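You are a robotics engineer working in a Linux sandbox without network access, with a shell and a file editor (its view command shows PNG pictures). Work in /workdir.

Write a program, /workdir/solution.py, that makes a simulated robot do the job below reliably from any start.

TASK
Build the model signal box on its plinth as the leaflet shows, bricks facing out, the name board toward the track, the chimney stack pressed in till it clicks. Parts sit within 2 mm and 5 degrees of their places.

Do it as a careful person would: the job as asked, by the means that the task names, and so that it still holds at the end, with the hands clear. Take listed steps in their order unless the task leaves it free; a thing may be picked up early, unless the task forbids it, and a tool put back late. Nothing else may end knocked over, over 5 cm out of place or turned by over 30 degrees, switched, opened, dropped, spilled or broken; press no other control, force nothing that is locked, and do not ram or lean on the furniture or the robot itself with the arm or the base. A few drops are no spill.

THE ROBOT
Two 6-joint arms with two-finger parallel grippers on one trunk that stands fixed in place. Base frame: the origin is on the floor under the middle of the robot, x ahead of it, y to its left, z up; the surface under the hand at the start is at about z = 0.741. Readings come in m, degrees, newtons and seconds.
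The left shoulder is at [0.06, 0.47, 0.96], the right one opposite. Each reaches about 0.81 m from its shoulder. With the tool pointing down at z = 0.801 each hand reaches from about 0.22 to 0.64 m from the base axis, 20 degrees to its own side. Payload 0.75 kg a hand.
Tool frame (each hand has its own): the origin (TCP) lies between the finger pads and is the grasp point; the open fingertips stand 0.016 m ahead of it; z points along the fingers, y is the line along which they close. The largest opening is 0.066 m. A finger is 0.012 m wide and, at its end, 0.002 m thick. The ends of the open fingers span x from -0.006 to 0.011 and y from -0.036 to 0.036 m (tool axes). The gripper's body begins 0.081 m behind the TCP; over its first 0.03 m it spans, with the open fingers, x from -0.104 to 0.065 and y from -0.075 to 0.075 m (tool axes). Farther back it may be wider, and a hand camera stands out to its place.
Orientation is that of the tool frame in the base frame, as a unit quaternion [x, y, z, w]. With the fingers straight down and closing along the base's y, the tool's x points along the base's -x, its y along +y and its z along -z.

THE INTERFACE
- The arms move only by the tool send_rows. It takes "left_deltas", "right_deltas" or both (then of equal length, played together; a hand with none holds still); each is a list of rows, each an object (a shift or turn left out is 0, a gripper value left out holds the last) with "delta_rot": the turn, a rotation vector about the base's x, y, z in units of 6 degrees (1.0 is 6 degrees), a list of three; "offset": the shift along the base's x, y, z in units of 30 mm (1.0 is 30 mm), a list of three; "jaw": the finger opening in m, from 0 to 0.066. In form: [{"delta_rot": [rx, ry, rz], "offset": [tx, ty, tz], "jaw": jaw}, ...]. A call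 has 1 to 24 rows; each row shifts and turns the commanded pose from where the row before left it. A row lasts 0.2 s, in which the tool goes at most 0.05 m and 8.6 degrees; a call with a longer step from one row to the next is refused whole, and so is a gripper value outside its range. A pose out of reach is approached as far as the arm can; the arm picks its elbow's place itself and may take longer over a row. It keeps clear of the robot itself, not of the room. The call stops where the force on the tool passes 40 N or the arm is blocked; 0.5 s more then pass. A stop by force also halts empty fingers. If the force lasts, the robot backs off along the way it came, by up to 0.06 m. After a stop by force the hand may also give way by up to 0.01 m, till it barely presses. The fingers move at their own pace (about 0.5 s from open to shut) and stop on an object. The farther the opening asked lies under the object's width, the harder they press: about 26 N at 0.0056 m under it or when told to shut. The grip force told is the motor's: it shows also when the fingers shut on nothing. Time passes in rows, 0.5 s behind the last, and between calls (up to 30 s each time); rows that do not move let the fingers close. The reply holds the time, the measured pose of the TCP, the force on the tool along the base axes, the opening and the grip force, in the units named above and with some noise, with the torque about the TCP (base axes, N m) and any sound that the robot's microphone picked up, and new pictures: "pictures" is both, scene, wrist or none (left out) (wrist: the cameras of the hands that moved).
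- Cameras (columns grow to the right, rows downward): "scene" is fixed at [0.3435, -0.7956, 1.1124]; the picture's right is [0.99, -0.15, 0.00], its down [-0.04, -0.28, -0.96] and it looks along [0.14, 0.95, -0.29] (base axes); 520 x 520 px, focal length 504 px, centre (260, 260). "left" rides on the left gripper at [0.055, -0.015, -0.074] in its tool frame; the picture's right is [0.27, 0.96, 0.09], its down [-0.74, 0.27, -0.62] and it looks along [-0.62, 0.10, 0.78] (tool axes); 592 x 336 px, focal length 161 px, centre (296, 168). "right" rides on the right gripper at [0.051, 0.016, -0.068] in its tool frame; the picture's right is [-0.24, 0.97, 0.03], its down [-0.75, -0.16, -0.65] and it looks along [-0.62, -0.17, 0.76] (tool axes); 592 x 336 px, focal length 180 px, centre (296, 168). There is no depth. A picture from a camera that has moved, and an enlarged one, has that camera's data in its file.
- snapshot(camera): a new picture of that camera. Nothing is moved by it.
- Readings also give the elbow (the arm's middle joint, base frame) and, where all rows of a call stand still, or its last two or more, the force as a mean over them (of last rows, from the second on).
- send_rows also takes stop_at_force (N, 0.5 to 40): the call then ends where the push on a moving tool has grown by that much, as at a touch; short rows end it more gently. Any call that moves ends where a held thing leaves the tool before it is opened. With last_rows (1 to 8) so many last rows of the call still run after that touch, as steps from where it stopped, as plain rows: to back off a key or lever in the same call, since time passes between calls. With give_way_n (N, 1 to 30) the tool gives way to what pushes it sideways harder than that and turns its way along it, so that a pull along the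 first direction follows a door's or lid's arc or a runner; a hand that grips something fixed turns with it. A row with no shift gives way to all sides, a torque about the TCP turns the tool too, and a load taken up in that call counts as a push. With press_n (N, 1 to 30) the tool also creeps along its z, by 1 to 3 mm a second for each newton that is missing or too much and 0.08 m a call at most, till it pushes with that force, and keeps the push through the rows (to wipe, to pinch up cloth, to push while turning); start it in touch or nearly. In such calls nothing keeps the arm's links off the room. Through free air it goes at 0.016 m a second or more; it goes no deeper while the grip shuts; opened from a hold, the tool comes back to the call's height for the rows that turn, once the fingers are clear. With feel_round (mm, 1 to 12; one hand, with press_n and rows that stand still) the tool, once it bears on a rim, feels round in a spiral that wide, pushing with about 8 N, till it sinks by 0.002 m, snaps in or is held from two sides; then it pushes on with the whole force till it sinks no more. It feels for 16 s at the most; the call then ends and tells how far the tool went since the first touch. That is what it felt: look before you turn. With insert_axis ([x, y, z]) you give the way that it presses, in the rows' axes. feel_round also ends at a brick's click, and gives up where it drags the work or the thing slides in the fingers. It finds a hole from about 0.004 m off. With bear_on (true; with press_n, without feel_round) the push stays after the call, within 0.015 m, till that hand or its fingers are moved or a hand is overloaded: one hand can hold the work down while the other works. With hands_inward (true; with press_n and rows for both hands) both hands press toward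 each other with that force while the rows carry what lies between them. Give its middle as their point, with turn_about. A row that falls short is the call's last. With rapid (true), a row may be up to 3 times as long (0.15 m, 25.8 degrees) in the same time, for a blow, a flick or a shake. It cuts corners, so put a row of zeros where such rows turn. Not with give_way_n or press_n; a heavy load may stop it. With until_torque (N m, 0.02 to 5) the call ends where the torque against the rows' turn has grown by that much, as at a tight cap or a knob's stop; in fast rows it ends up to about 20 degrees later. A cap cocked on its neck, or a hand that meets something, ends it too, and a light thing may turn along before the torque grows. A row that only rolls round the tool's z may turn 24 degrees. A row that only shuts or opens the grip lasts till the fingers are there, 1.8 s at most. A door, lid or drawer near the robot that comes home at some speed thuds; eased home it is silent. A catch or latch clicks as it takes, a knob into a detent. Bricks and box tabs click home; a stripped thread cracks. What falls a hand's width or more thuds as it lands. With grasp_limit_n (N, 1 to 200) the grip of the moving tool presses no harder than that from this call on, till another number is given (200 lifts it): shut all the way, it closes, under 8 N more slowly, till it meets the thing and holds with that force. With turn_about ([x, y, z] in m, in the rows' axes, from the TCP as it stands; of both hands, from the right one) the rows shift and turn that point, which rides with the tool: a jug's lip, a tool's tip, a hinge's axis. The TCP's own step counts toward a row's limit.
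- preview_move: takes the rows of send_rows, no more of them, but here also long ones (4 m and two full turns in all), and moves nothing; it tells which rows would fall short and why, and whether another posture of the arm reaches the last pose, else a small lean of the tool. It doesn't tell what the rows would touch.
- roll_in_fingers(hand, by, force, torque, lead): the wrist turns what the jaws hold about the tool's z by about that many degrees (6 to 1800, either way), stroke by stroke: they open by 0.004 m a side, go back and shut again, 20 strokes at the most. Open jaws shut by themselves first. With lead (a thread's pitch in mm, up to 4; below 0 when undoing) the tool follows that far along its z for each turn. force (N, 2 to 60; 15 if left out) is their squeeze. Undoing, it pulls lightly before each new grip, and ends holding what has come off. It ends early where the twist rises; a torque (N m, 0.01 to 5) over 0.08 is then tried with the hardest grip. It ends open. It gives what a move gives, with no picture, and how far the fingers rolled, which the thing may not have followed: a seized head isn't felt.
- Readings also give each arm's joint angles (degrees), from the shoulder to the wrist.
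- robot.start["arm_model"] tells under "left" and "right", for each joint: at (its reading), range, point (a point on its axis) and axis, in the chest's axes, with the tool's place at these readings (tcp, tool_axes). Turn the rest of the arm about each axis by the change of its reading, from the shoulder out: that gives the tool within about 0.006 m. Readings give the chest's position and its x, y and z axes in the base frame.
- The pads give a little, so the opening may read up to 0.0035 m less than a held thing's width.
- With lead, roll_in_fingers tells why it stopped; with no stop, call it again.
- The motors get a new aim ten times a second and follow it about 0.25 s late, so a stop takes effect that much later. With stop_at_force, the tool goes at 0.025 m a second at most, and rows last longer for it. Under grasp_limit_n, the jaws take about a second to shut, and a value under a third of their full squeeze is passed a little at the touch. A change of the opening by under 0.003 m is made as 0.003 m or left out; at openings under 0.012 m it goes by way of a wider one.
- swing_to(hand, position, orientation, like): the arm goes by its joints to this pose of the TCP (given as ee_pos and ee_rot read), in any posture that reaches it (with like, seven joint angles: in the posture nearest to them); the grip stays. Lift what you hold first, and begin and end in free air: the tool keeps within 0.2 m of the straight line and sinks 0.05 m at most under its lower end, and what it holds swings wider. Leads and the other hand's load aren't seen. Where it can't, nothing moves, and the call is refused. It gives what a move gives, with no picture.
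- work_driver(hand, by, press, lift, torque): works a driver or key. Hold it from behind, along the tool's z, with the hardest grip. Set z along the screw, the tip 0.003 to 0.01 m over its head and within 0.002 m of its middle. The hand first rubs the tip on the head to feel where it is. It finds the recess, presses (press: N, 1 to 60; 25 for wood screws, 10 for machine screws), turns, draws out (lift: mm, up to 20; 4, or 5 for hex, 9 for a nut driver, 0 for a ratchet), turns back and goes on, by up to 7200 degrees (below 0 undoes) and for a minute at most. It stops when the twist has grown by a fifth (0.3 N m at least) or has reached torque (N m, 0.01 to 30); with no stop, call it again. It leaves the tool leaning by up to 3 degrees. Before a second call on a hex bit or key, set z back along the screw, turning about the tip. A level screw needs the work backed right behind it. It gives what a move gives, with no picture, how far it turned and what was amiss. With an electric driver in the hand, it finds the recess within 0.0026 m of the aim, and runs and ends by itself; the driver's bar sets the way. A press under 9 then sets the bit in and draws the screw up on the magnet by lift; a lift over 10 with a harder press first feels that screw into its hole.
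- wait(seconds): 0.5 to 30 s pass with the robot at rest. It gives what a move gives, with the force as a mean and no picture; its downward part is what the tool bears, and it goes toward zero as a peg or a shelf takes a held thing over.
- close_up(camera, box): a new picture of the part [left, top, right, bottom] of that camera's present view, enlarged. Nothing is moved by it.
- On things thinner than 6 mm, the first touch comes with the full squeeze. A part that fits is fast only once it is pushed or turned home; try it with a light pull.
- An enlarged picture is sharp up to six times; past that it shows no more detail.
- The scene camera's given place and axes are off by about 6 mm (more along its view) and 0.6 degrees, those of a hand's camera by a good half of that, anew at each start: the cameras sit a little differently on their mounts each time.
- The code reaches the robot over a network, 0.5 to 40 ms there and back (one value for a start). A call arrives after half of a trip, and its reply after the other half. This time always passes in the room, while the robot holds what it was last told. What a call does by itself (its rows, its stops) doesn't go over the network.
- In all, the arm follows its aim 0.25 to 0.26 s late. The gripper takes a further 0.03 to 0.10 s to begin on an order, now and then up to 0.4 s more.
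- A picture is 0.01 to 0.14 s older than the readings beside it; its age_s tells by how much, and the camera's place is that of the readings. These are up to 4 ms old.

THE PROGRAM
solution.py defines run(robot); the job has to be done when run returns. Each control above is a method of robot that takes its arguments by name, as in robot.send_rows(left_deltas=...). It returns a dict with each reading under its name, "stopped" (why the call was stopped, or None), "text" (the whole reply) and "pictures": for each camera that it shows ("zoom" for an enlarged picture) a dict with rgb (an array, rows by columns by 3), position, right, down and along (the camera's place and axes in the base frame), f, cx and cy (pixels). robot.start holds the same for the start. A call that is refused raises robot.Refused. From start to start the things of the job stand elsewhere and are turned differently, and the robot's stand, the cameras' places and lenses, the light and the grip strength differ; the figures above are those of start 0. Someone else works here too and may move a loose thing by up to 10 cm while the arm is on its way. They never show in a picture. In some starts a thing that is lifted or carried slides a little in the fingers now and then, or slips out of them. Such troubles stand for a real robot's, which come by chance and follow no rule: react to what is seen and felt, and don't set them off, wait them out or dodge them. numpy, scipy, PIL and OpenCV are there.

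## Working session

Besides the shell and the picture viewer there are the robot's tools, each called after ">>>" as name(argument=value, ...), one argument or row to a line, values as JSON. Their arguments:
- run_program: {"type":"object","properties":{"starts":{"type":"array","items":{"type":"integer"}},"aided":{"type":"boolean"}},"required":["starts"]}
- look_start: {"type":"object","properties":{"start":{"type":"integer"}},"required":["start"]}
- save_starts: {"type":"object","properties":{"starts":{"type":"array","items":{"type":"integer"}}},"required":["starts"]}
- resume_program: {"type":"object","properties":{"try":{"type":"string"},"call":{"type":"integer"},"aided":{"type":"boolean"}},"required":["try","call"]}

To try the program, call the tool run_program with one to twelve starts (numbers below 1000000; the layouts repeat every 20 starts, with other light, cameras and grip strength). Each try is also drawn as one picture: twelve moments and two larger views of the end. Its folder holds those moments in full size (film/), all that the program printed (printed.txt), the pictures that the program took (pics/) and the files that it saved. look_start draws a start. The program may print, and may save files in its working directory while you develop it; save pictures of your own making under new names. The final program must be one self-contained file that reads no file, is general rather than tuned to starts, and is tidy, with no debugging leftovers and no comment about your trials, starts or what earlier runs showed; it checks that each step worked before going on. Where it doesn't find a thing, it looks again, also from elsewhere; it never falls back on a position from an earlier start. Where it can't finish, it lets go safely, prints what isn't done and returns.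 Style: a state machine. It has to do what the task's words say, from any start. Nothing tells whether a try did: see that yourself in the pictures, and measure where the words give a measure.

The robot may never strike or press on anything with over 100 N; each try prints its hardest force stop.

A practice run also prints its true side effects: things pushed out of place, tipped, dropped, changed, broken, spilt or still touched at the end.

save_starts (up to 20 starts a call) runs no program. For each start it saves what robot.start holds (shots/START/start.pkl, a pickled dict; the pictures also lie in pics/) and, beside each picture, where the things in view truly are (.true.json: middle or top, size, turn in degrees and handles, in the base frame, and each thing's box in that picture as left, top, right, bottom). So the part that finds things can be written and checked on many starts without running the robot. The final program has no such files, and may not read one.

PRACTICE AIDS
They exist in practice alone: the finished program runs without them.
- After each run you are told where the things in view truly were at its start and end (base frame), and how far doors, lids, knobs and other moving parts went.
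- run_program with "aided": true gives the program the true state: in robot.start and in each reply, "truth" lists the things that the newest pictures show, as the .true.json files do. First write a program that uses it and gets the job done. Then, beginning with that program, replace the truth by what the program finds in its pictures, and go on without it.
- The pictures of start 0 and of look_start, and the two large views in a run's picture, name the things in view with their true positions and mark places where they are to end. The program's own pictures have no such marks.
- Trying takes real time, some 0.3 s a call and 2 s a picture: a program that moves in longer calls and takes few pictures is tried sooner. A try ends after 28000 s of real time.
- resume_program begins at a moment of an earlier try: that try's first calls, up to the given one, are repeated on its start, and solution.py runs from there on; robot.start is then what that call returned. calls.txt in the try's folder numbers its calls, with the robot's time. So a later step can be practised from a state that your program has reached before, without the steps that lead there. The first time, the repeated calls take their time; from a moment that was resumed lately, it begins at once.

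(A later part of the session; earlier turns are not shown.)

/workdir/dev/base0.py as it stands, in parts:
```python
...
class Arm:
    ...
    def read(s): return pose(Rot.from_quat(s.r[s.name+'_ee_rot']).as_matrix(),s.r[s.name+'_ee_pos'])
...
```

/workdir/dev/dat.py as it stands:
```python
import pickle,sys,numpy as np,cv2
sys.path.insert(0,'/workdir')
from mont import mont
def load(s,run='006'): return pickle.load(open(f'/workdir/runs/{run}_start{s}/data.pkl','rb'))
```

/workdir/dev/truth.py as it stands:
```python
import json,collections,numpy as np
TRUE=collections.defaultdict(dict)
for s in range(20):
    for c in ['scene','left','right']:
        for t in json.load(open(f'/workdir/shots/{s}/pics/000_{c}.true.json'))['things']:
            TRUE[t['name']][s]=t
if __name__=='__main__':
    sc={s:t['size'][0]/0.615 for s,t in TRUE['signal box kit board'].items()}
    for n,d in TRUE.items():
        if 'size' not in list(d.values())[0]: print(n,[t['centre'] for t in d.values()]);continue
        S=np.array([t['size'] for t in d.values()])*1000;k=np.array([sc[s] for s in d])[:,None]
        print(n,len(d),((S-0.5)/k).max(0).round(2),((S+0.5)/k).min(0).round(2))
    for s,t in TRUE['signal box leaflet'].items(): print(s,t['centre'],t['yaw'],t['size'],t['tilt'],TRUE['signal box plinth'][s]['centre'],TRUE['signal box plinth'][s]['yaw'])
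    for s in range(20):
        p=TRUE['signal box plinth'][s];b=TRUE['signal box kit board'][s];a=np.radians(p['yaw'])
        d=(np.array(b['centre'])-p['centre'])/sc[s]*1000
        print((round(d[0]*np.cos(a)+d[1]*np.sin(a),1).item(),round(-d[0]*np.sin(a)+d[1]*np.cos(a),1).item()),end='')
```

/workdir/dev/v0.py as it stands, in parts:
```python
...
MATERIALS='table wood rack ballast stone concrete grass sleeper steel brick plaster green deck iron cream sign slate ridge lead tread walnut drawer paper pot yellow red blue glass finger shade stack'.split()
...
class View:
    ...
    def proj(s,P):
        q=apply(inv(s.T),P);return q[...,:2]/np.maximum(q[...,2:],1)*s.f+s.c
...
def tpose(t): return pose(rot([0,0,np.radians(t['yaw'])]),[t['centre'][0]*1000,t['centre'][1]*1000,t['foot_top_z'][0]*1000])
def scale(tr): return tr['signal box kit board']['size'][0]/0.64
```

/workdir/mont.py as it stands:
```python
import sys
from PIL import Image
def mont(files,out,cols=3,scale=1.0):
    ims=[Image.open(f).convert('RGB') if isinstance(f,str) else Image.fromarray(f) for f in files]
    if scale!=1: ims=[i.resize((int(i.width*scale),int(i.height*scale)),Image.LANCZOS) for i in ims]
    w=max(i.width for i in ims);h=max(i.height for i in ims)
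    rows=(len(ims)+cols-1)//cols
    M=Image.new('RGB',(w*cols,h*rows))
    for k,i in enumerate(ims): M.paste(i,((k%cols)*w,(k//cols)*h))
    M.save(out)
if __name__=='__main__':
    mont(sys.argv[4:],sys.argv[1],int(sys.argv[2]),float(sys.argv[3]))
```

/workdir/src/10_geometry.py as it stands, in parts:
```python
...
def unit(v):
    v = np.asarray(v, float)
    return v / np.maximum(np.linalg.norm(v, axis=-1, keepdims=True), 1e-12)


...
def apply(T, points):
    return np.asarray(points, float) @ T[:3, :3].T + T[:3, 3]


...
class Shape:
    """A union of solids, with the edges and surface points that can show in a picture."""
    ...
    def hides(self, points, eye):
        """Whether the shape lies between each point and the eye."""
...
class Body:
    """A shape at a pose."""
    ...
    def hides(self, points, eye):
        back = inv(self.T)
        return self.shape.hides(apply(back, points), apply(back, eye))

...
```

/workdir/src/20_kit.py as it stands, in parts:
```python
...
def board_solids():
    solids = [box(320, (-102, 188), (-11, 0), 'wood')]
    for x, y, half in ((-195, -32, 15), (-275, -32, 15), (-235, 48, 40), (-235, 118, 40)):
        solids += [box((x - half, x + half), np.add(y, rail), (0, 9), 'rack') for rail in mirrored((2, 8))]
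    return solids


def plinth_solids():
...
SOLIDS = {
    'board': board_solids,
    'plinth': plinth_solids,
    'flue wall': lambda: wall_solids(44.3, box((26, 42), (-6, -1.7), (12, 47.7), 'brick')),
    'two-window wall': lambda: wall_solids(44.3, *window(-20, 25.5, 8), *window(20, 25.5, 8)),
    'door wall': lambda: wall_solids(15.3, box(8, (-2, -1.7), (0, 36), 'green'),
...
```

View /tmp/a.png

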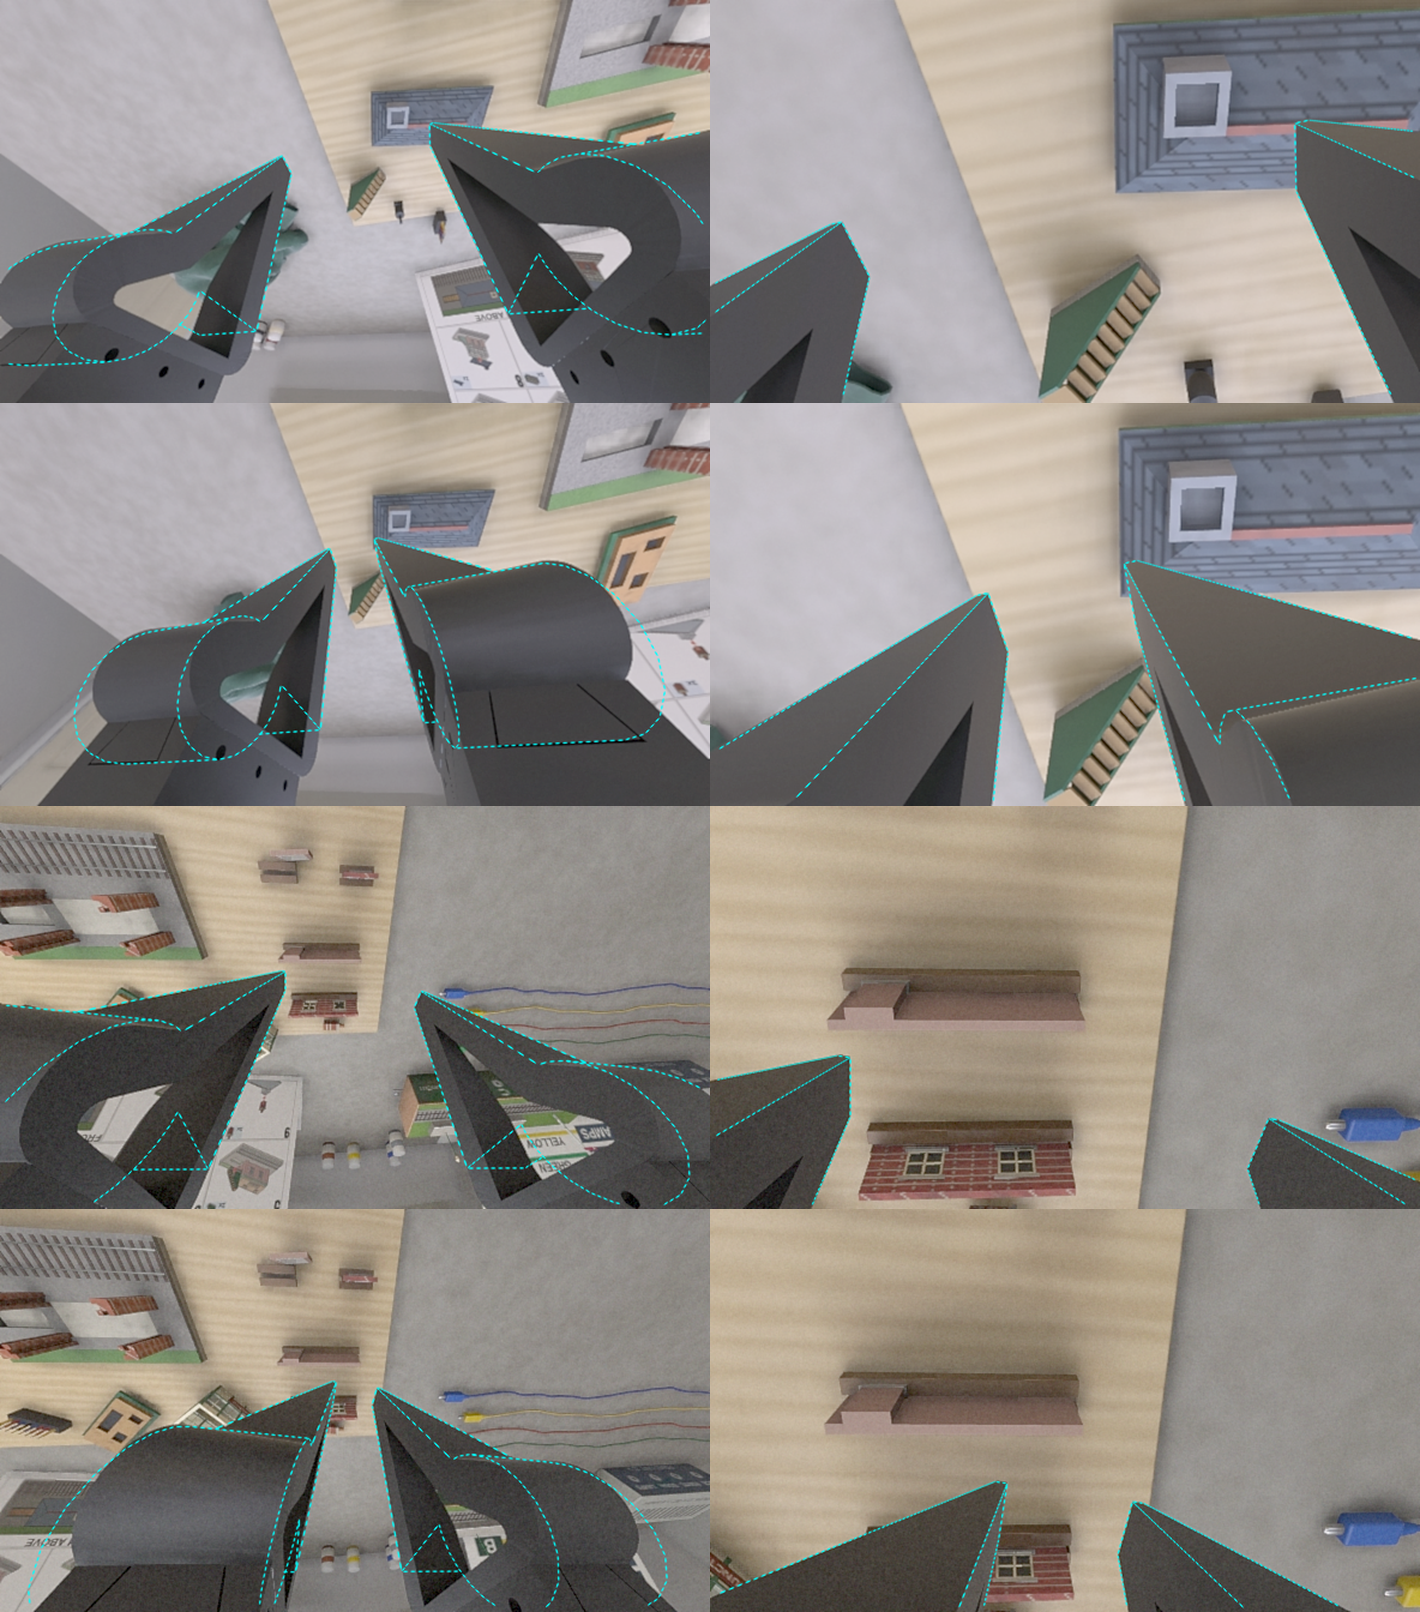

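```bash
cd /workdir/dev; export OMP_NUM_THREADS=1; cat t3.py | head -40
cd ..; python3 mont.py /tmp/a.png 5 0.6 $(for i in $(seq 0 19); do echo shots/$i/pics/000_scene.png; done)
```

```text
from v0 import *
import collections
exec(open('/workdir/src/20_kit.py').read())
TN={'floor':'socketed floor','stairs':'green stair unit','desk':'model desk','stove':'model stove','cabin':'glazed cabin','roof':'slate roof','chimney':'brick chimney stack','plinth':'signal box plinth','board':'signal box plinth'}
D=[load(1,'007'),load(12,'007')]+[load(s) for s in (0,7,13,18)]
def dims(items,sym=(0,0)):
    keys={};rows=[]
    for i,(v,bs,s,oth) in enumerate(items):
      for bi,b in enumerate(bs):
        m=lin(v,b,3,[o for o in (*bs,*oth) if o is not b])
        if m is None: continue
        m['J']=np.c_[m['g'],np.cross(m['Pm']-bs[0].shape.middle,m['g'])]
        for j in np.flatnonzero(m['w']>0.15):
            e=b.shape.ends[m['k'][j]]/s;co=collections.defaultdict(float);nn=b.shape.normals[m['k'][j]]
            rnd=(np.abs(nn[:,:2]).min(1)>0.05).any()
            for end,wt in zip(e,(1-m['t'][j],m['t'][j])):
                if rnd: co['r',round(np.hypot(*end[:2]),1)]+=wt*s*m['g'][j,:2]@unit(end[:2])
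                for ax in ((2,) if rnd else range(3)): co['xyz'[ax],round(end[ax],1)]+=wt*s*m['g'][j,ax]
            co={keys.setdefault(k,len(keys)):c for k,c in co.items() if abs(c)>0.03}
            rows.append((i,m['J'][j],co,m['off'][j],m['w'][j]))
    import scipy.sparse as sp
    n=len(items)*6;A=sp.lil_matrix((len(rows),n+len(keys)))
    for r,(i,J,co,_,_) in enumerate(rows):
        A[r,i*6:i*6+6]=J
        for k,c in co.items(): A[r,n+k]=c
    A=A.tocsr();y=np.array([r[3] for r in rows]);w0=np.array([r[4] for r in rows]);x=np.zeros(A.shape[1])
    pr=np.r_[np.tile([1e-2]*3+[1]*3,len(items)),np.ones(len(keys))*0.3];sh=items[0][1][0].shape;s=items[0][2]
    for (ax,val),k in keys.items():
        if ax in'xyz' and min(abs(val-b['xyz'.index(ax)]/s) for b in (sh.low,sh.high))<0.06 and (ax!='y' or val<0 or sh.high[1]>3): pr[n+k]=1e4
    for it in range(6):
        r=y-A@x;w=w0/(1+(r/0.5)**2);H=(A.T@sp.diags(w)@A).toarray()+np.diag(pr);x=np.linalg.solve(H,A.T@(w*y))
    sd=np.sqrt(np.diag(np.linalg.inv(H)))*0.5
    print('  med res',np.median(abs(r)).round(2),' '.join(f"{ax}{val}>{val+x[n+k]:.2f}" for (ax,val),k in sorted(keys.items()) if sd[n+k]<0.13 and abs(x[n+k])>0.07))
ims=[]
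for n in sys.argv[1:]:
    t=TN.get(n,n);items=[];qs=[]
    for o,tr in D:
        s=scale(tr);b=Body(Shape(SOLIDS['plinth' if n=='board' else n](),s,8),tpose(tr[t]))
        bd=Body(Shape(board_solids(),s,30),tpose(tr['signal box plinth']))
        for p in o:
```

View /tmp/a.png

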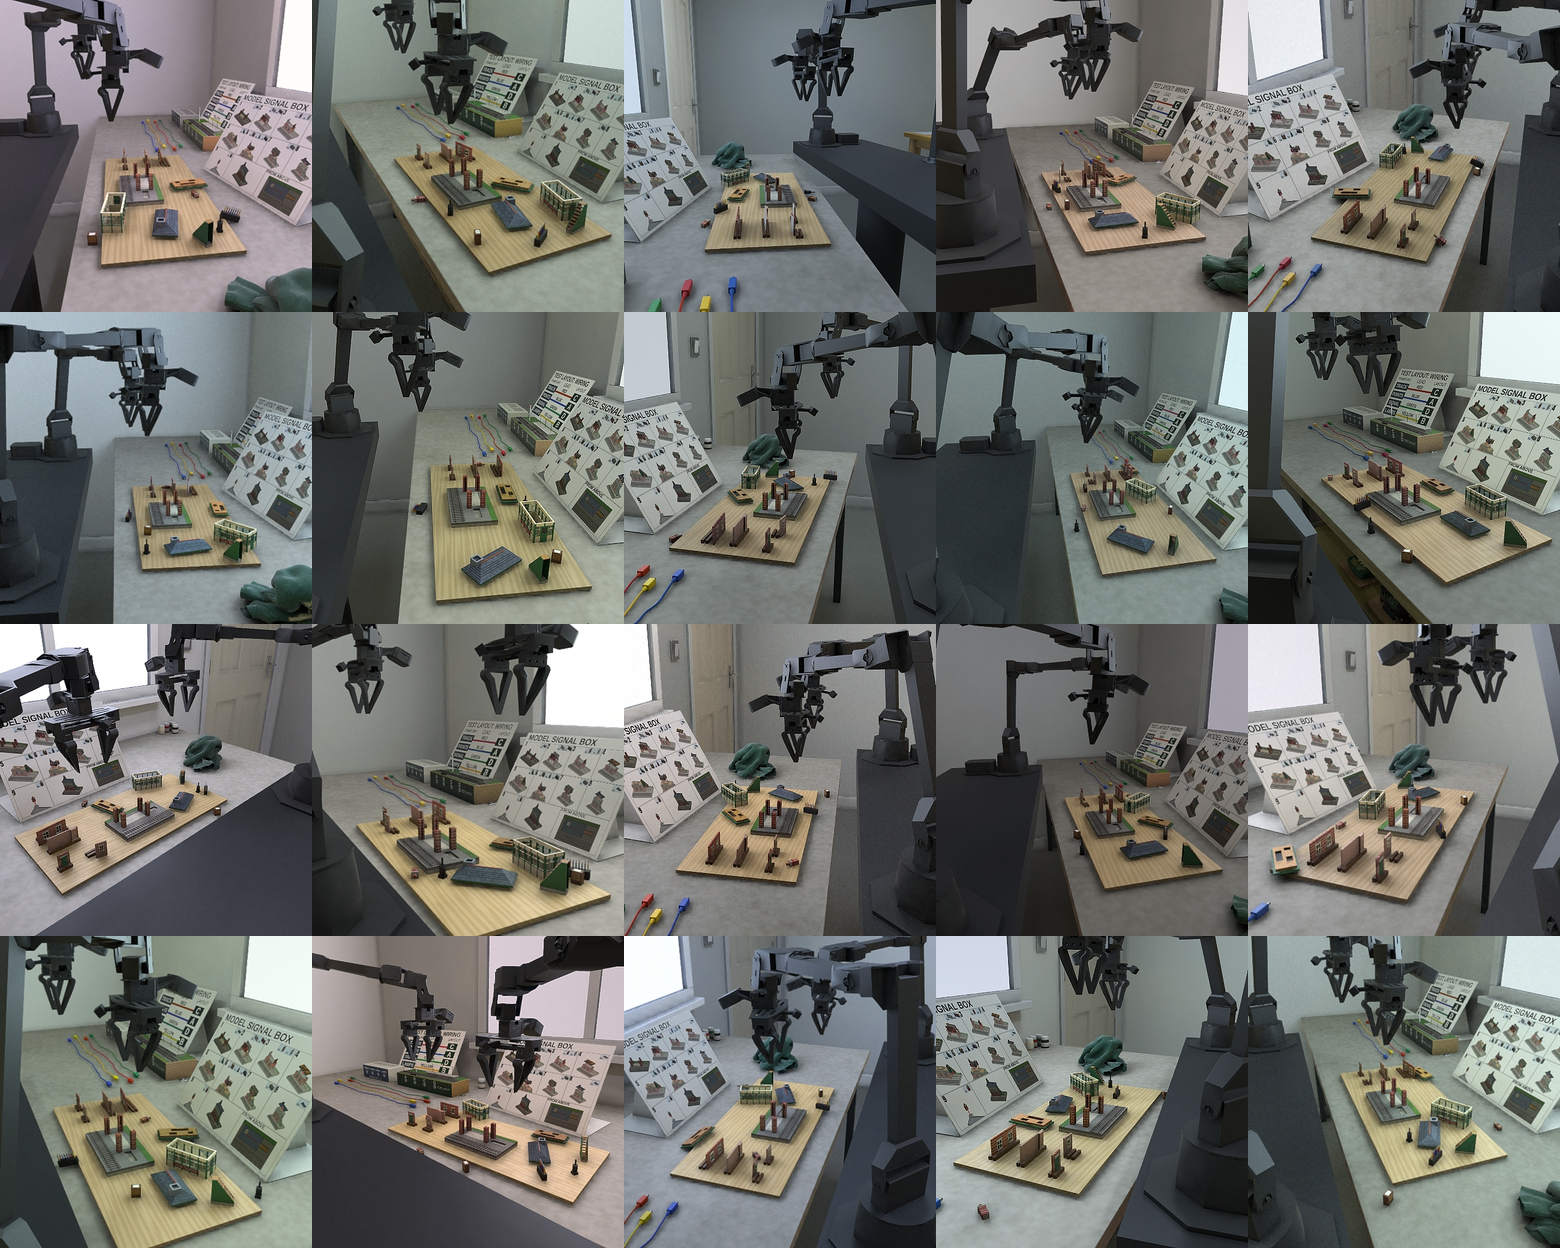

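```bash
cd /workdir/dev; export OMP_NUM_THREADS=1; sed -n 40,70p t3.py; cat > t8.py <<'E'
from v0 import *
import collections
exec(open('/workdir/src/20_kit.py').read())
trs=[load(1,'007')[1],load(12,'007')[1]]+[load(s)[1] for s in (0,7,13,18)]
BD={round(scale(tr),4):(Body(Shape(board_solids(),scale(tr),6),tpose(tr['signal box plinth'])),Body(Shape(plinth_solids(),scale(tr),6),tpose(tr['signal box plinth']))) for tr in trs}
print(BD.keys())
def samp(v,b,oth):
    P=apply(b.T,b.shape.points);n=b.shape.facing@b.T[:3,:3].T;u=v.proj(P);c=np.sum(n*unit(v.T[:3,3]-P),1)
    ok=(c>0.25)&(u>1).all(1)&(u<v.size-2).all(1)&(np.random.rand(len(P))<c)
    i=np.flatnonzero(ok)
    for o in (b,*oth): i=i[~o.hides(P[i],v.T[:3,3])]
    u=u[i].round().astype(int);L=np.log(np.exp(v.img[u[:,1],u[:,0]])-25+10)
    return np.c_[L[:,0]-L[:,1],L[:,2]-L[:,1],L.mean(1)],b.shape.materials[i],n[i,2]
for n in SOLIDS:
    items=pickle.load(open(f'/tmp/items_{n}.pkl','rb'));S=collections.defaultdict(list);sh={}
    for v,bs,s,oth in items:
        if v.p['tag']=='wide': continue
        bd,pl=BD[round(s,4)];f,m,_=samp(v,bd,[pl,*bs[:1]]);f=f[m==1]
        if len(f)<20: continue
        ref=np.median(f[f[:,2]>np.percentile(f[:,2],90)-.3],0)
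        if s not in sh: sh[s]=Shape(SOLIDS[n](),s,4 if n in('board','plinth') else 1)
        f,m,nz=samp(v,Body(sh[s],bs[0].T),[pl] if n=='board' else [])
        for k in set(m):
            for up in (0,1): S[k,up].append(f[(m==k)&((nz>.5)==up)]-ref)
    for (k,up),f in sorted(S.items()):
        f=np.concatenate(f)
        if len(f)>30: print(f'{n:16s}{MATERIALS[k]:9s}',up,len(f),np.median(f,0),(np.percentile(f,80,axis=0)-np.percentile(f,20,axis=0))/1.68)
E
python3 t8.py
```

```text
        for p in o:
            if p['tag']==t and n!='board' or n=='plinth' and p['tag'] in('wide','plinth') or n=='board' and p['tag'] in('wide','all'):
                v=View(p);oth=[bd] if 'wall' in n else []
                if n=='chimney':
                    best=(-1,)
                    for k in range(4):
                        v=View(p);b2=Body(b.shape,shift(np.array(tr[t]['centre'])*1000)@turn(Z,tr[t]['yaw']+90*k)@turn(Y,87.5)@shift(-b.shape.middle))
                        best=max(best,(coarse(v,b2,90,(-6,-3,0,3,6),2),v,b2),key=lambda x:x[0])
                    _,v,b=best
                elif p['tag']=='plinth': v.T=last.T
                elif p['tag'] in('wide','all'): coarse(v,b,25,(-6,-3,0,3,6),1)
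                else: coarse(v,b,90,(-6,-3,0,3,6),2,oth)
                q=fit(v,b,(3,2,2,2) if p['tag'] in('wide','all') else (6,5,4,3,2,2),others=oth);last=v
                if n=='board':
                    q=fit(v,bd,(3,2,2))
                    if q>0.7: items.append((v,[bd,b],s,[]))
                elif p['tag']!='wide':
                    qs.append(q)
                    if q>0.55: items.append((v,[b],s,oth))
    print(n,np.array(qs[:18]));dims(items)
    pickle.dump(items,open(f'/tmp/items_{n}.pkl','wb'))
dict_keys([0.9453, 0.9375, 0.9953, 0.9859, 0.9547, 0.9234])
plinth          ballast   0 1380 [-0.06  0.12 -1.01] [0.05 0.08 0.26]
plinth          ballast   1 96067 [-0.1   0.21 -0.29] [0.02 0.03 0.17]
plinth          stone     0 821 [-0.02  0.02 -0.84] [0.03 0.05 0.21]
plinth          stone     1 5093 [-0.1   0.17 -0.22] [0.02 0.03 0.25]
plinth          concrete  1 24435 [-0.09  0.16  0.08] [0.02 0.03 0.13]
plinth          grass     0 69 [-0.23  0.02 -0.51] [0.04 0.06 0.11]
plinth          grass     1 18623 [-0.4  -0.2  -0.46] [0.04 0.05 0.11]
plinth          sleeper   0 920 [-0.08  0.21 -0.56] [0.03 0.03 0.21]
plinth          sleeper   1 12361 [-0.02  0.17 -0.68] [0.05 0.04 0.16]
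plinth          steel     0 915 [-0.09  0.19 -0.69] [0.03 0.04 0.35]
plinth          steel     1 3809 [-0.1   0.2  -0.15] [0.02 0.03 0.33]
plinth          brick     0 12115 [ 0.2   0.02 -0.93] [0.13 0.08 0.46]
plinth          brick     1 3574 [ 0.34  0.04 -0.38] [0.15 0.08 0.15]
flue wall       brick     0 8763 [ 0.15 -0.02 -0.88] [0.05 0.09 0.29]
flue wall       brick     1 2207 [ 0.06  0.14 -0.08] [0.03 0.04 0.11]
flue wall       plaster   0 4062 [-0.12  0.24 -0.04] [0.01 0.01 0.13]
flue wall       plaster   1 48 [ 0.03  0.14 -0.13] [0.06 0.06 0.33]
two-window wall stone     0 394 [-0.02  0.05 -0.63] [0.08 0.06 0.26]
two-window wall stone     1 263 [-0.01  0.09 -0.68] [0.1  0.07 0.18]
two-window wall brick     0 6792 [ 0.29  0.04 -1.  ] [0.21 0.08 0.31]
two-window wall brick     1 1628 [ 0.37  0.14 -0.47] [0.18 0.07 0.24]
two-window wall plaster   0 3828 [-0.12  0.2  -0.06] [0.02 0.02 0.26]
two-window wall plaster   1 46 [ 0.13  0.18 -0.29] [0.11 0.08 0.23]
two-window wall iron      0 779 [-0.03  0.01 -1.13] [0.04 0.07 0.54]
two-window wall iron      1 31 [-0.02  0.01 -0.74] [0.03 0.11 0.22]
two-window wall cream     0 428 [-0.02 -0.   -0.72] [0.04 0.06 0.25]
door wall       stone     0 140 [-0.03  0.   -0.54] [0.04 0.05 0.23]
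door wall       stone     1 49 [-0.01  0.12 -0.33] [0.28 0.1  0.17]
door wall       brick     0 2477 [ 0.26  0.04 -0.79] [0.22 0.11 0.39]
door wall       brick     1 484 [ 0.23  0.13 -0.38] [0.18 0.11 0.25]
door wall       plaster   0 1989 [-0.12  0.23  0.06] [0.03 0.04 0.18]
door wall       green     0 835 [-0.37 -0.1  -1.28] [0.34 0.15 0.24]
one-window wall stone     0 141 [-0.03  0.06 -0.58] [0.03 0.05 0.16]
one-window wall stone     1 80 [-0.04  0.1  -0.45] [0.08 0.06 0.27]
one-window wall brick     0 3092 [ 0.12  0.09 -0.73] [0.04 0.07 0.32]
one-window wall brick     1 510 [0.05 0.17 0.01] [0.03 0.05 0.18]
one-window wall plaster   0 2514 [-0.12  0.22  0.01] [0.02 0.03 0.26]
one-window wall iron      0 183 [-0.03  0.02 -0.99] [0.03 0.05 0.44]
one-window wall cream     0 149 [-0.02  0.   -0.51] [0.02 0.08 0.17]
floor           green     0 3116 [-0.42 -0.13 -1.18] [0.11 0.1  0.2 ]
floor           green     1 7539 [-0.49  0.05 -0.74] [0.14 0.07 0.22]
floor           deck      0 8555 [ 0.14 -0.22 -1.1 ] [0.07 0.13 0.28]
floor           deck      1 26631 [ 0.1  -0.13 -0.17] [0.04 0.09 0.1 ]
floor           iron      1 5948 [-0.14  0.3  -1.01] [0.06 0.07 0.23]
floor           shade     0 408 [-0.03 -0.03 -1.64] [0.11 0.06 0.22]
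stairs          stone     0 1787 [-0.02  0.05 -0.67] [0.02 0.08 0.22]
stairs          stone     1 304 [-0.11  0.11 -1.27] [0.02 0.03 0.27]
stairs          green     0 11776 [-0.51 -0.18 -1.13] [0.1  0.08 0.19]
stairs          green     1 1080 [-0.51 -0.13 -0.77] [0.19 0.06 0.22]
stairs          tread     0 84 [ 0.18 -0.17 -0.77] [0.09 0.1  0.2 ]
stairs          tread     1 4721 [ 0.13 -0.02 -0.56] [0.1  0.07 0.38]
desk            walnut    0 3009 [ 0.2  -0.05 -1.14] [0.08 0.08 0.26]
desk            walnut    1 1061 [ 0.12  0.09 -0.56] [0.08 0.05 0.12]
desk            drawer    0 1168 [ 0.21 -0.16 -0.75] [0.06 0.06 0.25]
desk            drawer    1 68 [ 0.13 -0.09 -0.82] [0.1  0.12 0.29]
desk            paper     0 34 [-0.05  0.17 -0.31] [0.04 0.05 0.27]
desk            paper     1 713 [-0.13  0.23  0.35] [0.03 0.02 0.08]
stove           iron      0 2925 [-0.08  0.18 -1.55] [0.06 0.1  0.26]
stove           iron      1 1165 [-0.17  0.3  -1.  ] [0.04 0.05 0.28]
lever frame     steel     0 493 [-0.01  0.06 -0.37] [0.06 0.1  0.17]
lever frame     steel     1 110 [-0.12  0.22 -0.01] [0.06 0.07 0.29]
lever frame     iron      0 3660 [-0.07  0.17 -1.38] [0.04 0.07 0.14]
lever frame     iron      1 2892 [-0.15  0.3  -0.96] [0.04 0.05 0.16]
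lever frame     yellow    0 487 [ 0.1  -0.79 -0.83] [0.08 0.62 0.35]
lever frame     red       0 600 [ 0.8   0.16 -1.12] [0.48 0.34 0.28]
lever frame     red       1 34 [ 0.58  0.2  -0.66] [0.41 0.15 0.24]
lever frame     blue      0 385 [-0.4   0.71 -1.08] [0.29 0.37 0.29]
cabin           green     0 16214 [-0.35 -0.06 -1.01] [0.23 0.13 0.4 ]
cabin           green     1 4297 [-0.15  0.07 -0.33] [0.08 0.06 0.37]
cabin           cream     0 24522 [-0.04 -0.   -0.48] [0.06 0.07 0.4 ]
cabin           cream     1 6361 [-0.09  0.12  0.31] [0.02 0.03 0.18]
cabin           sign      0 1622 [ 0.38  0.16 -1.11] [0.32 0.1  0.43]
cabin           sign      1 347 [ 0.04  0.07 -1.27] [0.17 0.09 0.28]
roof            green     0 2576 [-0.38 -0.09 -1.2 ] [0.1  0.11 0.25]
roof            green     1 89 [-0.1   0.18 -0.5 ] [0.13 0.09 0.31]
roof            slate     1 45503 [-0.2   0.36 -0.62] [0.02 0.03 0.19]
roof            ridge     0 890 [-0.03  0.28 -0.76] [0.23 0.12 0.26]
roof            ridge     1 1624 [ 0.25  0.13 -0.39] [0.09 0.06 0.12]
roof            lead      0 4190 [-0.16  0.29 -0.86] [0.06 0.09 0.31]
roof            lead      1 1871 [-0.17  0.33 -0.09] [0.02 0.03 0.14]
roof            shade     0 188 [-0.01 -0.04 -1.69] [0.13 0.09 0.21]
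chimney         stone     0 776 [-0.02  0.09 -0.58] [0.06 0.06 0.3 ]
chimney         stone     1 260 [-0.11  0.17  0.19] [0.02 0.04 0.06]
chimney         pot       0 130 [ 0.27  0.05 -1.15] [0.23 0.15 0.38]
chimney         pot       1 225 [ 0.35 -0.01 -0.32] [0.07 0.1  0.25]
chimney         stack     0 1355 [ 0.35  0.07 -0.99] [0.27 0.11 0.33]
chimney         stack     1 1907 [ 0.43  0.18 -0.34] [0.22 0.06 0.18]
```

```bash
cd /workdir; df -h . /tmp | cat; du -sh runs/*; ls runs/006_start0 ; ls runs/006_start0/pics | wc -l; ls runs/006_start0/pics | head -8; head -c 600 runs/006_start0/calls.txt; python3 - <<'E'
import pickle,numpy as np
for s in (0,5,11,16):
    d=pickle.load(open(f'shots/{s}/start.pkl','rb'))
    print(d['chest position'],d['chest axes'],d['left_ee_pos'],d['right_ee_pos'],d['arm_model']['left']['point'])
print(d['arm_model']['right'])
print(len(pickle.load(open('runs/006_start0/data.pkl','rb'))[0]))
for s in range(20):
    d=pickle.load(open(f'shots/{s}/start.pkl','rb'));print(s,d['left_ee_pos'],d['right_ee_pos'],d['left_joint angles'][-1],d['right_joint angles'][-1])
E
python3 dev/truth.py | cut -c1-400
```

```text
Filesystem      Size  Used Avail Use% Mounted on
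/dev/vda        252G  3.5G   78G   5% /
/dev/vda        252G  3.5G   78G   5% /
1.2M	runs/002_start1
8.6M	runs/003_start0
7.1M	runs/004_start0
40M	runs/005_start0
40M	runs/005_start7
119M	runs/006_start0
120M	runs/006_start13
118M	runs/006_start18
119M	runs/006_start7
79M	runs/007_start1
75M	runs/007_start12
115M	runs/008_start0
129M	runs/008_start18
15M	runs/009_start0
calls.txt
data.pkl
film
film.png
pics
printed.txt
solution.py
268
000_left.json
000_left.png
000_right.json
000_right.png
000_scene.json
000_scene.png
003_zoom.json
003_zoom.png
1 1.9 s send_rows
2 4.2 s send_rows
3 4.2 s close_up
4 4.2 s close_up
5 4.2 s close_up
6 4.2 s close_up
7 4.2 s close_up
8 4.2 s close_up
9 4.2 s close_up
10 4.2 s close_up
11 4.2 s close_up
12 4.3 s close_up
13 4.3 s close_up
14 4.3 s close_up
15 4.3 s close_up
16 4.3 s close_up
17 8.1 s send_rows
18 8.1 s close_up
19 8.1 s close_up
20 12.0 s send_rows
21 12.0 s close_up
22 12.0 s close_up
23 13.3 s send_rows
24 13.3 s close_up
25 13.3 s close_up
26 14.5 s send_rows
27 14.5 s close_up
28 14.5 s close_up
29 17.6 s send_rows
30 17.6 s close_up
31 17.6 s close_up
32 20.7 s send_rows
33 20.7 s cl[0.0001, -0.0001, 0.9599] [[1.0, -0.0003, 0.0], [0.0003, 1.0, 0.0], [0.0, 0.0, 1.0]] [0.2642, 0.1169, 1.0834] [0.3355, -0.1068, 1.0036] [[0.06, 0.47, -0.0481], [0.06, 0.47, 0.0], [0.06, 0.47, 0.0], [0.117, 0.3716, 0.2839], [0.2164, 0.2001, 0.3101], [0.2661, 0.1143, 0.3232], [0.2649, 0.1157, 0.2185]]
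[-0.0002, 0.0001, 0.9599] [[1.0, 0.0, 0.0], [0.0, 1.0, 0.0], [0.0, 0.0, 1.0]] [0.3248, 0.139, 1.0256] [0.3505, -0.227, 1.0667] [[0.06, 0.47, -0.0481], [0.06, 0.47, 0.0], [0.06, 0.47, 0.0], [0.1399, 0.3701, 0.2778], [0.2646, 0.214, 0.2694], [0.327, 0.136, 0.2651], [0.3258, 0.1375, 0.1604]]
[-0.0001, -0.0, 0.96] [[1.0, 0.0, 0.0], [0.0, 1.0, 0.0], [0.0, 0.0, 1.0]] [0.2857, 0.0382, 1.0537] [0.4159, -0.3464, 1.054] [[0.06, 0.47, -0.048], [0.06, 0.47, 0.0], [0.06, 0.47, 0.0], [0.1512, 0.2955, 0.234], [0.242, 0.1217, 0.2736], [0.2874, 0.0349, 0.2934], [0.2865, 0.0367, 0.1887]]
[0.0, 0.0001, 0.9599] [[1.0, 0.0, 0.0], [0.0, 1.0, 0.0], [0.0, 0.0, 1.0]] [0.3509, 0.2256, 0.9984] [0.3455, -0.0664, 0.9723] [[0.06, 0.47, -0.048], [0.06, 0.47, 0.0], [0.06, 0.47, 0.0], [0.1277, 0.4132, 0.2928], [0.2783, 0.2869, 0.2563], [0.3537, 0.2237, 0.2381], [0.3522, 0.2247, 0.1333]]
{'at': [54.71, 29.28, 0.0, 64.68, 0.01, 87.1, 54.41], 'range': [[-175.0, 175.0], [-104.0, 70.0], [0.0, 0.0], [2.0, 178.0], [-175.0, 175.0], [-105.0, 126.0], [-175.0, 175.0]], 'point': [[0.06, -0.47, -0.0481], [0.06, -0.47, 0.0], [0.06, -0.47, 0.0], [0.1748, -0.3078, 0.2325], [0.29, -0.145, 0.2187], [0.3477, -0.0636, 0.2119], [0.3466, -0.0651, 0.1071]], 'axis': [[0.0, 0.0, 1.0], [-0.8162, 0.5777, 0.0], [0.0, 0.0, 0.0], [-0.8162, 0.5777, 0.0], [0.5764, 0.8143, -0.069], [-0.8162, 0.5777, 0.0001], [-0.0107, -0.015, -0.9998]], 'slides': [False, False, False, False, False, False, False], 'tcp': [0.3456, -0.0665, 0.0121], 'tool_axes': [[-0.9999, -0.0043, 0.01], [-0.0044, 0.9999, -0.0149], [-0.0099, -0.015, -0.9998]]}
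131
0 [0.2642, 0.1169, 1.0834] [0.3355, -0.1068, 1.0036] 59.6 52.6
1 [0.3482, 0.2314, 1.0873] [0.3339, -0.1107, 0.9854] 39.5 52.3
2 [0.2633, 0.1198, 1.0806] [0.2682, -0.1061, 1.0692] 59.6 59.9
3 [0.3483, 0.051, 1.029] [0.35, -0.2281, 1.0751] 55.1 39.7
4 [0.3384, 0.0964, 1.0172] [0.3531, -0.2214, 1.0626] 52.9 40.0
5 [0.3248, 0.139, 1.0256] [0.3505, -0.227, 1.0667] 51.1 39.7
6 [0.3396, 0.0942, 1.0048] [0.3013, -0.1848, 1.091] 53.0 49.6
7 [0.3898, 0.1458, 0.9728] [0.3084, -0.1717, 1.0732] 44.1 50.0
8 [0.3831, 0.165, 0.9718] [0.3379, -0.0991, 1.0267] 43.1 52.9
9 [0.3474, 0.2312, 1.0507] [0.3354, -0.1077, 1.0488] 39.5 52.4
10 [0.3465, 0.0604, 1.0097] [0.404, -0.2706, 1.0579] 54.6 30.0
11 [0.2857, 0.0382, 1.0537] [0.4159, -0.3464, 1.054] 62.2 19.0
12 [0.3333, 0.113, 0.9908] [0.3211, -0.1458, 1.0221] 52.2 50.8
13 [0.4175, 0.3296, 1.0544] [0.3344, -0.1111, 1.0344] 21.3 52.3
14 [0.346, 0.0662, 1.0267] [0.3179, -0.1535, 1.0549] 54.4 50.6
15 [0.261, 0.1244, 1.0686] [0.3333, -0.1137, 1.0098] 59.5 52.3
16 [0.3509, 0.2256, 0.9984] [0.3455, -0.0664, 0.9723] 39.9 54.4
17 [0.3631, 0.2057, 1.0438] [0.3216, -0.1426, 1.0117] 40.9 51.0
18 [0.3148, 0.2752, 1.0816] [0.3458, -0.0667, 1.0136] 37.2 54.2
19 [0.276, 0.0851, 1.0639] [0.3208, -0.1465, 1.015] 60.4 50.8
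two-window wall 20 [85.13  4.68 45.8 ] [85.12  5.31 45.86]
flue wall 20 [85.13  7.49 45.8 ] [85.12  7.55 45.86]
door wall 20 [29.41  4.68 45.8 ] [29.4   5.31 45.86]
one-window wall 20 [29.41  4.68 45.8 ] [29.4   5.31 45.86]
socketed floor 20 [101.85  46.07  15.33] [101.84  46.25  15.45]
lever frame 20 [44.23 11.48 33.65] [44.22 11.58 33.72]
model stove 20 [12.48 12.48 38.44] [12.58 12.58 38.44]
model desk 20 [19.19 11.48 23.93] [19.25 11.58 24.03]
glazed cabin 20 [99.94 44.23 47.98] [99.93 44.22 48.06]
slate roof 20 [109.54  53.81  31.71] [109.58  53.85  31.74]
green stair unit 20 [44.23 15.33 55.77] [44.22 15.45 55.86]
brick chimney stack 20 [13.35 13.35 31.71] [13.46 13.46 31.74]
signal box plinth 20 [182.66 109.54  59.57] [182.53 109.58  59.82]
signal box kit board 20 [614.52 278.85  19.19] [615.48 278.59  19.25]
blue plug 14 [12.92 12.92 49.1 ] [13.16 13.16 47.27]
red plug 7 [12.92 12.92 49.1 ] [13.16 13.16 47.27]
green t-shirt [[0.535, -0.652, 0.764], [0.461, -0.414, 0.773]]
signal box leaflet 2 [453.19 207.6  285.65] [435.97 200.7  276.03]
15 [0.682, -0.006, 0.87] -92.0 [0.422, 0.194, 0.267] 0 [0.341, 0.019, 0.775] -91.0
18 [0.701, 0.048, 0.879] -92.0 [0.436, 0.2, 0.275] 0 [0.341, 0.113, 0.781] -97.0
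(0.0, 41.5)(0.0, 41.7)(0.1, 41.0)(0.4, 40.9)(-0.2, 41.0)(0.0, 40.9)(0.1, 41.3)(0.3, 41.1)(0.4, 41.3)(0.1, 41.1)(0.3, 41.4)(0.5, 41.3)(0.0, 42.0)(-0.4, 41.5)(0.2, 41.6)(0.3, 41.3)(-0.2, 41.0)(0.0, 41.5)(0.1, 41.9)(-1.0, 41.4)
```

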